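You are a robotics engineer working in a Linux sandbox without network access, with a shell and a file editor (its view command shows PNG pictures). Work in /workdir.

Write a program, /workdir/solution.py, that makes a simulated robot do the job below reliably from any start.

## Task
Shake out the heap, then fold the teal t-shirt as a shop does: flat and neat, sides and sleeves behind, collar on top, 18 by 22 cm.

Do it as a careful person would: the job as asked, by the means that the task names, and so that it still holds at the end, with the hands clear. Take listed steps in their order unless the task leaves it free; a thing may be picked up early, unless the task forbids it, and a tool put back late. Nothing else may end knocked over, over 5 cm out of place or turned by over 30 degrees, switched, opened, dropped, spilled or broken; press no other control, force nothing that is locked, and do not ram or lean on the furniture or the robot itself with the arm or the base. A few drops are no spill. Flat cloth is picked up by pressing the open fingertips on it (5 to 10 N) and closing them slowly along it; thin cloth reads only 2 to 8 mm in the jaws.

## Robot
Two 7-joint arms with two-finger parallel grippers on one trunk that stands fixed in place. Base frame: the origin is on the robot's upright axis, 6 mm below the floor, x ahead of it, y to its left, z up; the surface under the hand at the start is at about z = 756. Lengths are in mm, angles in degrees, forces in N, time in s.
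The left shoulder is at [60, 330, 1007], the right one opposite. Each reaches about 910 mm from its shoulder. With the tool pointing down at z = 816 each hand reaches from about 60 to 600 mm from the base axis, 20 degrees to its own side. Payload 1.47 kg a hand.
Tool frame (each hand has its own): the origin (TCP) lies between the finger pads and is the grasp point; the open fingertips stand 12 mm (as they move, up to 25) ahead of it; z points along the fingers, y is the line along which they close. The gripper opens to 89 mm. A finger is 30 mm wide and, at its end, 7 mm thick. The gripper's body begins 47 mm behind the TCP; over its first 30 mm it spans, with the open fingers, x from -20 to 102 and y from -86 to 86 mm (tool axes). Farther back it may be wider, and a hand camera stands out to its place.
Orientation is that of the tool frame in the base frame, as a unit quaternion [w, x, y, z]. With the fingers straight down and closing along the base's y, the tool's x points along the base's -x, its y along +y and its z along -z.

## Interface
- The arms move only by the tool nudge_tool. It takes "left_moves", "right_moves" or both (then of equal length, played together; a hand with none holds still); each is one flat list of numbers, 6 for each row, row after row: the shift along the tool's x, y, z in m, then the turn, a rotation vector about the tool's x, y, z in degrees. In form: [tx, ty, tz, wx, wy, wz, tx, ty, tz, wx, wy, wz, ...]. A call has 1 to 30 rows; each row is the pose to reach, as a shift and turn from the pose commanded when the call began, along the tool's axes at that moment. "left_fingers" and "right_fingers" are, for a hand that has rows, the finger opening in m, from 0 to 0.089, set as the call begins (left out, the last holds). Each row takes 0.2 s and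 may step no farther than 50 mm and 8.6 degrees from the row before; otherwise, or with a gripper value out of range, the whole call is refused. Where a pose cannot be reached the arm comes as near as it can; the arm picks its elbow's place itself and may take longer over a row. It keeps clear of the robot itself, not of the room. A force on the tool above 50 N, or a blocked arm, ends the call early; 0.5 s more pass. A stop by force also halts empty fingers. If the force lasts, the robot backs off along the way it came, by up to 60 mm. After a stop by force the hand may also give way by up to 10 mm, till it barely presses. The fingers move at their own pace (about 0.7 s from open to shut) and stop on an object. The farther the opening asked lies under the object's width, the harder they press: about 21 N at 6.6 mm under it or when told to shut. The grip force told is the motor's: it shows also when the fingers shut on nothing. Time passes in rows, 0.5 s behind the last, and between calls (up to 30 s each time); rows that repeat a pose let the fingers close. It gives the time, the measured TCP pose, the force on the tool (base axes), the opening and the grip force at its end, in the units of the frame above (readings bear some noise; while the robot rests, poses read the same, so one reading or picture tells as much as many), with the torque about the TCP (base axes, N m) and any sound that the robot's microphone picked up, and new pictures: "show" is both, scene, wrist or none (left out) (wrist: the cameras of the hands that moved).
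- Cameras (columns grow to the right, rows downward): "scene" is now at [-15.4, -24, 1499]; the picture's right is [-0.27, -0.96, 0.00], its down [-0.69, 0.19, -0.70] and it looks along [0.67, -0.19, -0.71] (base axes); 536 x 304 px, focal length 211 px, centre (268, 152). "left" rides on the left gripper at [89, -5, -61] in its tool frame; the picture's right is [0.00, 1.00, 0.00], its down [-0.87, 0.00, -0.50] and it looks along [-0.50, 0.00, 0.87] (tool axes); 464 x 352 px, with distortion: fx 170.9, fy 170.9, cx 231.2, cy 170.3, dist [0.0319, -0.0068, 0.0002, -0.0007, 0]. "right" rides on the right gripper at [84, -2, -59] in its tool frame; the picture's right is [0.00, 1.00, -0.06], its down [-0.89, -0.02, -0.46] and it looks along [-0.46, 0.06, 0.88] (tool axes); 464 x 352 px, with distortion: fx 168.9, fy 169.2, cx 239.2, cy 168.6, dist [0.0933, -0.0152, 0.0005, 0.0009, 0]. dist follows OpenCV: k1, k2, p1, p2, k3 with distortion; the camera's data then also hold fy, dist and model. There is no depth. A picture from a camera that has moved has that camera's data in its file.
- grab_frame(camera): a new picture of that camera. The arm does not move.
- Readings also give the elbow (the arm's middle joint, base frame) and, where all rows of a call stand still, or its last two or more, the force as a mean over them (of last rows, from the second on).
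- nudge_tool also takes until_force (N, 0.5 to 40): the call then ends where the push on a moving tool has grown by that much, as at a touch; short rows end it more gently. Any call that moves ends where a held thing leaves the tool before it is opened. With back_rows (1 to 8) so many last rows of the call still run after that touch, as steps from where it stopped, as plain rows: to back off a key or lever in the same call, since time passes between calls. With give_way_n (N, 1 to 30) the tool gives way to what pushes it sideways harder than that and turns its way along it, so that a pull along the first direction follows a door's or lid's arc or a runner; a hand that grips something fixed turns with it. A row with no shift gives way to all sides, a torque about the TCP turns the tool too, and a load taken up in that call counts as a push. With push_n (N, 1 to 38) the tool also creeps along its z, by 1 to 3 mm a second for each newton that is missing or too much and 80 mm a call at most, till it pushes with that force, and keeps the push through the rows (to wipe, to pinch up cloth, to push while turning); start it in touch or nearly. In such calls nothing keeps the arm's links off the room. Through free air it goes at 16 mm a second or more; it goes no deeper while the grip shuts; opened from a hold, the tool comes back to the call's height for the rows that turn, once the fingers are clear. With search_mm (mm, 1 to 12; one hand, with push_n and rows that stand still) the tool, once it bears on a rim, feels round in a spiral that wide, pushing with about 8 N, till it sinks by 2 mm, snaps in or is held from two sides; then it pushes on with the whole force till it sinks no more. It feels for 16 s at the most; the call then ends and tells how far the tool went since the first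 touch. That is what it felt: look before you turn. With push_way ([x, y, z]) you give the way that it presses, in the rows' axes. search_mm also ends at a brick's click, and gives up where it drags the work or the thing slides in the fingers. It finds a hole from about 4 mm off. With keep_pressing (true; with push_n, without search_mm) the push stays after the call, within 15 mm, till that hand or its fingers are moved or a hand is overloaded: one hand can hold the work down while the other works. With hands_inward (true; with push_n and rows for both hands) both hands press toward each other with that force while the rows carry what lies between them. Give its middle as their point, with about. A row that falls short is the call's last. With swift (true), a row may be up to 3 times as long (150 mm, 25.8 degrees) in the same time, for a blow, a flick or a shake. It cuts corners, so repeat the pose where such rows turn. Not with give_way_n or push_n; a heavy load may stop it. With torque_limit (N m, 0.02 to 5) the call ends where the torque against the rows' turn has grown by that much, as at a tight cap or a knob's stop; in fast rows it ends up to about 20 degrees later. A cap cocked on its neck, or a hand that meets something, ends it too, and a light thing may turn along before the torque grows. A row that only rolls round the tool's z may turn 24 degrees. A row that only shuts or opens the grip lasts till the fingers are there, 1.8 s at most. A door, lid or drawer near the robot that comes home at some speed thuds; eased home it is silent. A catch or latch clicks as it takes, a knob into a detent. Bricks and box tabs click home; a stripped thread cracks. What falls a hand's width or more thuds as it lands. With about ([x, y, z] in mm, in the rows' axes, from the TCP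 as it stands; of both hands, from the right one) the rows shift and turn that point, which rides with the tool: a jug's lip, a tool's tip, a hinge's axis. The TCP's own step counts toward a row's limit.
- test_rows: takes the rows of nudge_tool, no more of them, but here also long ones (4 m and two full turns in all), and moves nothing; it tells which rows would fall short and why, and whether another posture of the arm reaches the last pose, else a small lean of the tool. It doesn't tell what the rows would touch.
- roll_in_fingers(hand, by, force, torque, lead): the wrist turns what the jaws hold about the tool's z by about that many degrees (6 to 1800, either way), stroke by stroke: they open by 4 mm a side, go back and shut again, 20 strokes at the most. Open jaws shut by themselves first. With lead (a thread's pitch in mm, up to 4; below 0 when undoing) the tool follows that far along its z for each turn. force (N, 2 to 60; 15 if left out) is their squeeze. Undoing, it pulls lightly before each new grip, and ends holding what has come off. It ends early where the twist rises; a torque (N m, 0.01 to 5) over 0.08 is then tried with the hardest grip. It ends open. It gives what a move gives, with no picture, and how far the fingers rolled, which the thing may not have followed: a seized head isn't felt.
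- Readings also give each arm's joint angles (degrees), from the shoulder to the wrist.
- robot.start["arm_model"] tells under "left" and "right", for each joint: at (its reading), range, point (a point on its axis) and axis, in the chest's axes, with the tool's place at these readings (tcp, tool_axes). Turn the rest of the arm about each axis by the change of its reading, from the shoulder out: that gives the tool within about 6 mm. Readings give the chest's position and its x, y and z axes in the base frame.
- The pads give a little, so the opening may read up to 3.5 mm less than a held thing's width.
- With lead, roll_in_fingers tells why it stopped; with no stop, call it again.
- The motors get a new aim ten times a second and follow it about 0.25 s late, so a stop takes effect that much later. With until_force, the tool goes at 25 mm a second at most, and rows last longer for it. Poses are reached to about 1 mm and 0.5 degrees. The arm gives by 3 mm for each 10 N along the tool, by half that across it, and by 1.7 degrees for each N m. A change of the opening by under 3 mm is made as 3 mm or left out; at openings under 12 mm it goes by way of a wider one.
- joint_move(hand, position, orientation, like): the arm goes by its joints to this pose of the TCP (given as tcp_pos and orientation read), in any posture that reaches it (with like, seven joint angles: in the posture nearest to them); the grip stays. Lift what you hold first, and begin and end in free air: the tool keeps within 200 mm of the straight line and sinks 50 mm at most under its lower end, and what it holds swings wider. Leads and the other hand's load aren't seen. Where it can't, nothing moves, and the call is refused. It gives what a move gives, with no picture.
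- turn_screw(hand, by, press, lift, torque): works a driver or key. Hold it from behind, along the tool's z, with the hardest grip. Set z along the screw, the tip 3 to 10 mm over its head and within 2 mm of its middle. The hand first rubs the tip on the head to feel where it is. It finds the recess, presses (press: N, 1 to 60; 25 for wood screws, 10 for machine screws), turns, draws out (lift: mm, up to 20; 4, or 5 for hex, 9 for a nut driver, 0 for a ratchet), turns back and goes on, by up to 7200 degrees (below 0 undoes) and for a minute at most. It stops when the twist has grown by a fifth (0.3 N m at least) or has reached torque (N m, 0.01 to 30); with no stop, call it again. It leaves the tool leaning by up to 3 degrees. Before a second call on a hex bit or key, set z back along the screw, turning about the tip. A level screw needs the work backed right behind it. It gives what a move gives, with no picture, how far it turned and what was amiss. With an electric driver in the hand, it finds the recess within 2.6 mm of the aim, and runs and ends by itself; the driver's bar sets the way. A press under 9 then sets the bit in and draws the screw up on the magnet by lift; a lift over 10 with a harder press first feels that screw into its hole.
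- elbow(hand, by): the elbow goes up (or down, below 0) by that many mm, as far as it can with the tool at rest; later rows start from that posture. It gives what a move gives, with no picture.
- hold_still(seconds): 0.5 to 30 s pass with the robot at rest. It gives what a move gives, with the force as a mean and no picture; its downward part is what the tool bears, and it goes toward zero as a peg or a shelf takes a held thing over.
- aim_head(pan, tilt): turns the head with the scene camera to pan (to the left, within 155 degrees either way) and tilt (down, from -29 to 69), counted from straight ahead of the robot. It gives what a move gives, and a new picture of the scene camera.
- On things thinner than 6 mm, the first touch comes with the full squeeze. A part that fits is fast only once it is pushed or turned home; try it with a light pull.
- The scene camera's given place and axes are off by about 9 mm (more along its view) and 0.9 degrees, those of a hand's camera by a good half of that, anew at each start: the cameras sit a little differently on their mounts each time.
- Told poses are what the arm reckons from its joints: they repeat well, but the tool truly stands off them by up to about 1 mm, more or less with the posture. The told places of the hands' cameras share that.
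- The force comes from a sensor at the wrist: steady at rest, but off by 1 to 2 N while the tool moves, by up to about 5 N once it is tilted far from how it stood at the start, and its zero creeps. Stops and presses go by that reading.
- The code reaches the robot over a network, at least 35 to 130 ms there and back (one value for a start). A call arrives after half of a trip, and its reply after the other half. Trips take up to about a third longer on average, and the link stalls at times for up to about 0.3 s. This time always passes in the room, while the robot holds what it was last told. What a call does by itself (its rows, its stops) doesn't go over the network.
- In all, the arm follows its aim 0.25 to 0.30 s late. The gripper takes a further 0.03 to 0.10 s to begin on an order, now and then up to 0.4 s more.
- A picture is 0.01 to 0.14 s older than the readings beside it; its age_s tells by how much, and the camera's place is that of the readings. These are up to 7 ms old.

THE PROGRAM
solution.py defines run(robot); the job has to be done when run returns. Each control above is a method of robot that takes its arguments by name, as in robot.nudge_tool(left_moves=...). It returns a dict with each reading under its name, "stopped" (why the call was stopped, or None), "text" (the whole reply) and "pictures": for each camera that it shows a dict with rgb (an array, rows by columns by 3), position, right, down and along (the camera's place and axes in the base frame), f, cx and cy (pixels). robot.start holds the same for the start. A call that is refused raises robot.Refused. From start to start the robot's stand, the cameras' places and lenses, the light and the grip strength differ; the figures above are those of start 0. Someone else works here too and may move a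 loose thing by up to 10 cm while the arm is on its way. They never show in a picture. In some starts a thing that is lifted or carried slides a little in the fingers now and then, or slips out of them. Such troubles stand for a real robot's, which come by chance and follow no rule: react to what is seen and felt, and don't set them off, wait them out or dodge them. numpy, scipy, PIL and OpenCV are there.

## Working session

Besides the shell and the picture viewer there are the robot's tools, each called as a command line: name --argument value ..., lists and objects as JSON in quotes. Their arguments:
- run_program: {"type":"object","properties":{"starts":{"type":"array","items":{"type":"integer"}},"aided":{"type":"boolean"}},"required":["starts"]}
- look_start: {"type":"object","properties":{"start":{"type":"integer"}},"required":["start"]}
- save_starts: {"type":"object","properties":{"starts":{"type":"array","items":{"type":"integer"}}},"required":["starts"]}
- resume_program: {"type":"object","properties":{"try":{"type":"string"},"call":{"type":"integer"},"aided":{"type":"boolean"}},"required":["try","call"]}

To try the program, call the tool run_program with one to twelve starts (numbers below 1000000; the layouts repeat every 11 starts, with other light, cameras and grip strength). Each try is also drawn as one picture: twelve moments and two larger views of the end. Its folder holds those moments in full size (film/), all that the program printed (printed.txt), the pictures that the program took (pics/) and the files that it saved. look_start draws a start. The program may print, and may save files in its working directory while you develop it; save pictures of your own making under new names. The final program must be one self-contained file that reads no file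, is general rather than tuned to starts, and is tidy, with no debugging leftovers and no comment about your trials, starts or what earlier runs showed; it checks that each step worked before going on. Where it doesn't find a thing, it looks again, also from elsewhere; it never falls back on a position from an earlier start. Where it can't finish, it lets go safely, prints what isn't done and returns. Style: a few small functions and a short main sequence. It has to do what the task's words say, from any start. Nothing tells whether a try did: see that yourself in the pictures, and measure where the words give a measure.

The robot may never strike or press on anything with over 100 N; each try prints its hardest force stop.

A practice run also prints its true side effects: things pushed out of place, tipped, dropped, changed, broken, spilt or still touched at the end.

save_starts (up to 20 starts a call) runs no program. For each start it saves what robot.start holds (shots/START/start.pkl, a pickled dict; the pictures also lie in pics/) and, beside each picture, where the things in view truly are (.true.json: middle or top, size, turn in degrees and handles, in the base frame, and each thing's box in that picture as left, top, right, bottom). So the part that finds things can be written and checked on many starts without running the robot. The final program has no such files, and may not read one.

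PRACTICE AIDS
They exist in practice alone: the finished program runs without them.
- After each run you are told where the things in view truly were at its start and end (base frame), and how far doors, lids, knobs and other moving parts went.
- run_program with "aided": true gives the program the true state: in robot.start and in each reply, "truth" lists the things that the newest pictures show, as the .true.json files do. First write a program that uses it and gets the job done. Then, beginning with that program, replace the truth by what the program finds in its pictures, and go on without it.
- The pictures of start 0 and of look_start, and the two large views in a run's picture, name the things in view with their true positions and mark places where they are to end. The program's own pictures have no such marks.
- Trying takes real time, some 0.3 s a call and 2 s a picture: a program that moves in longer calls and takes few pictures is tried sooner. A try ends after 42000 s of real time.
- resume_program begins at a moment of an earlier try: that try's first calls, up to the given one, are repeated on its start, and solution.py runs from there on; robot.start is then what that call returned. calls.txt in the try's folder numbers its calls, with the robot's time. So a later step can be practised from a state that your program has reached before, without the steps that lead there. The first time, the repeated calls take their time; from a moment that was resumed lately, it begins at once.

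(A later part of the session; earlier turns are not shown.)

View /workdir/dev/m_close.png

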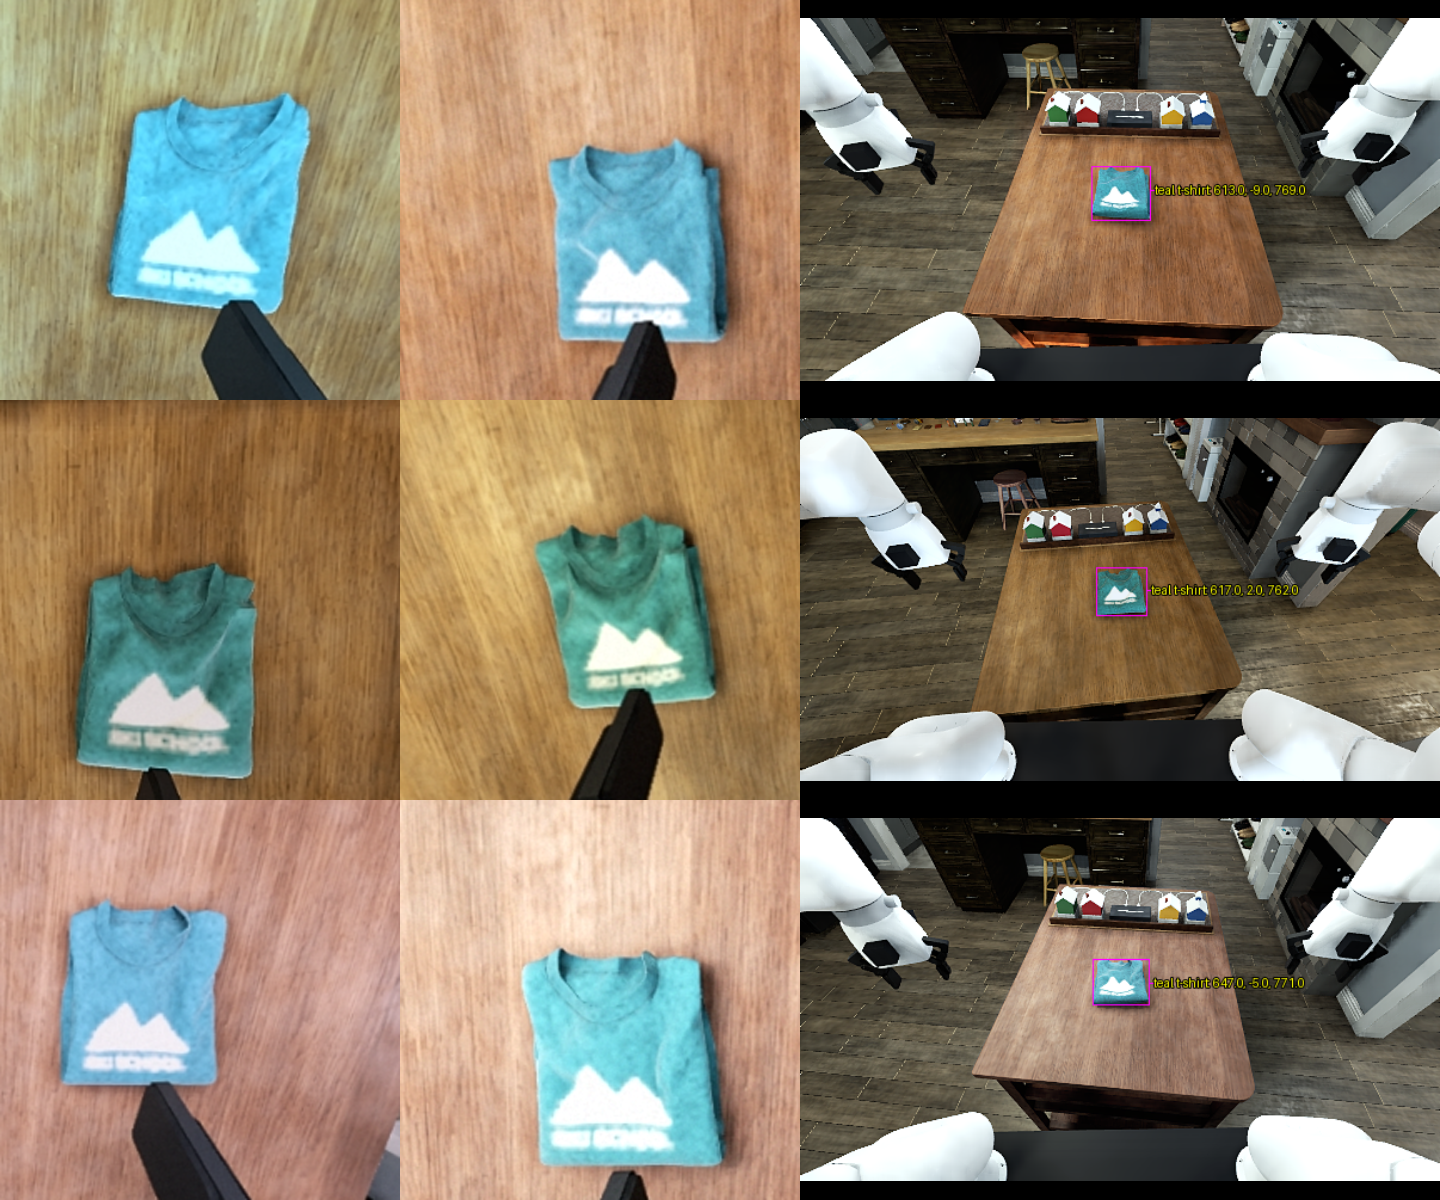

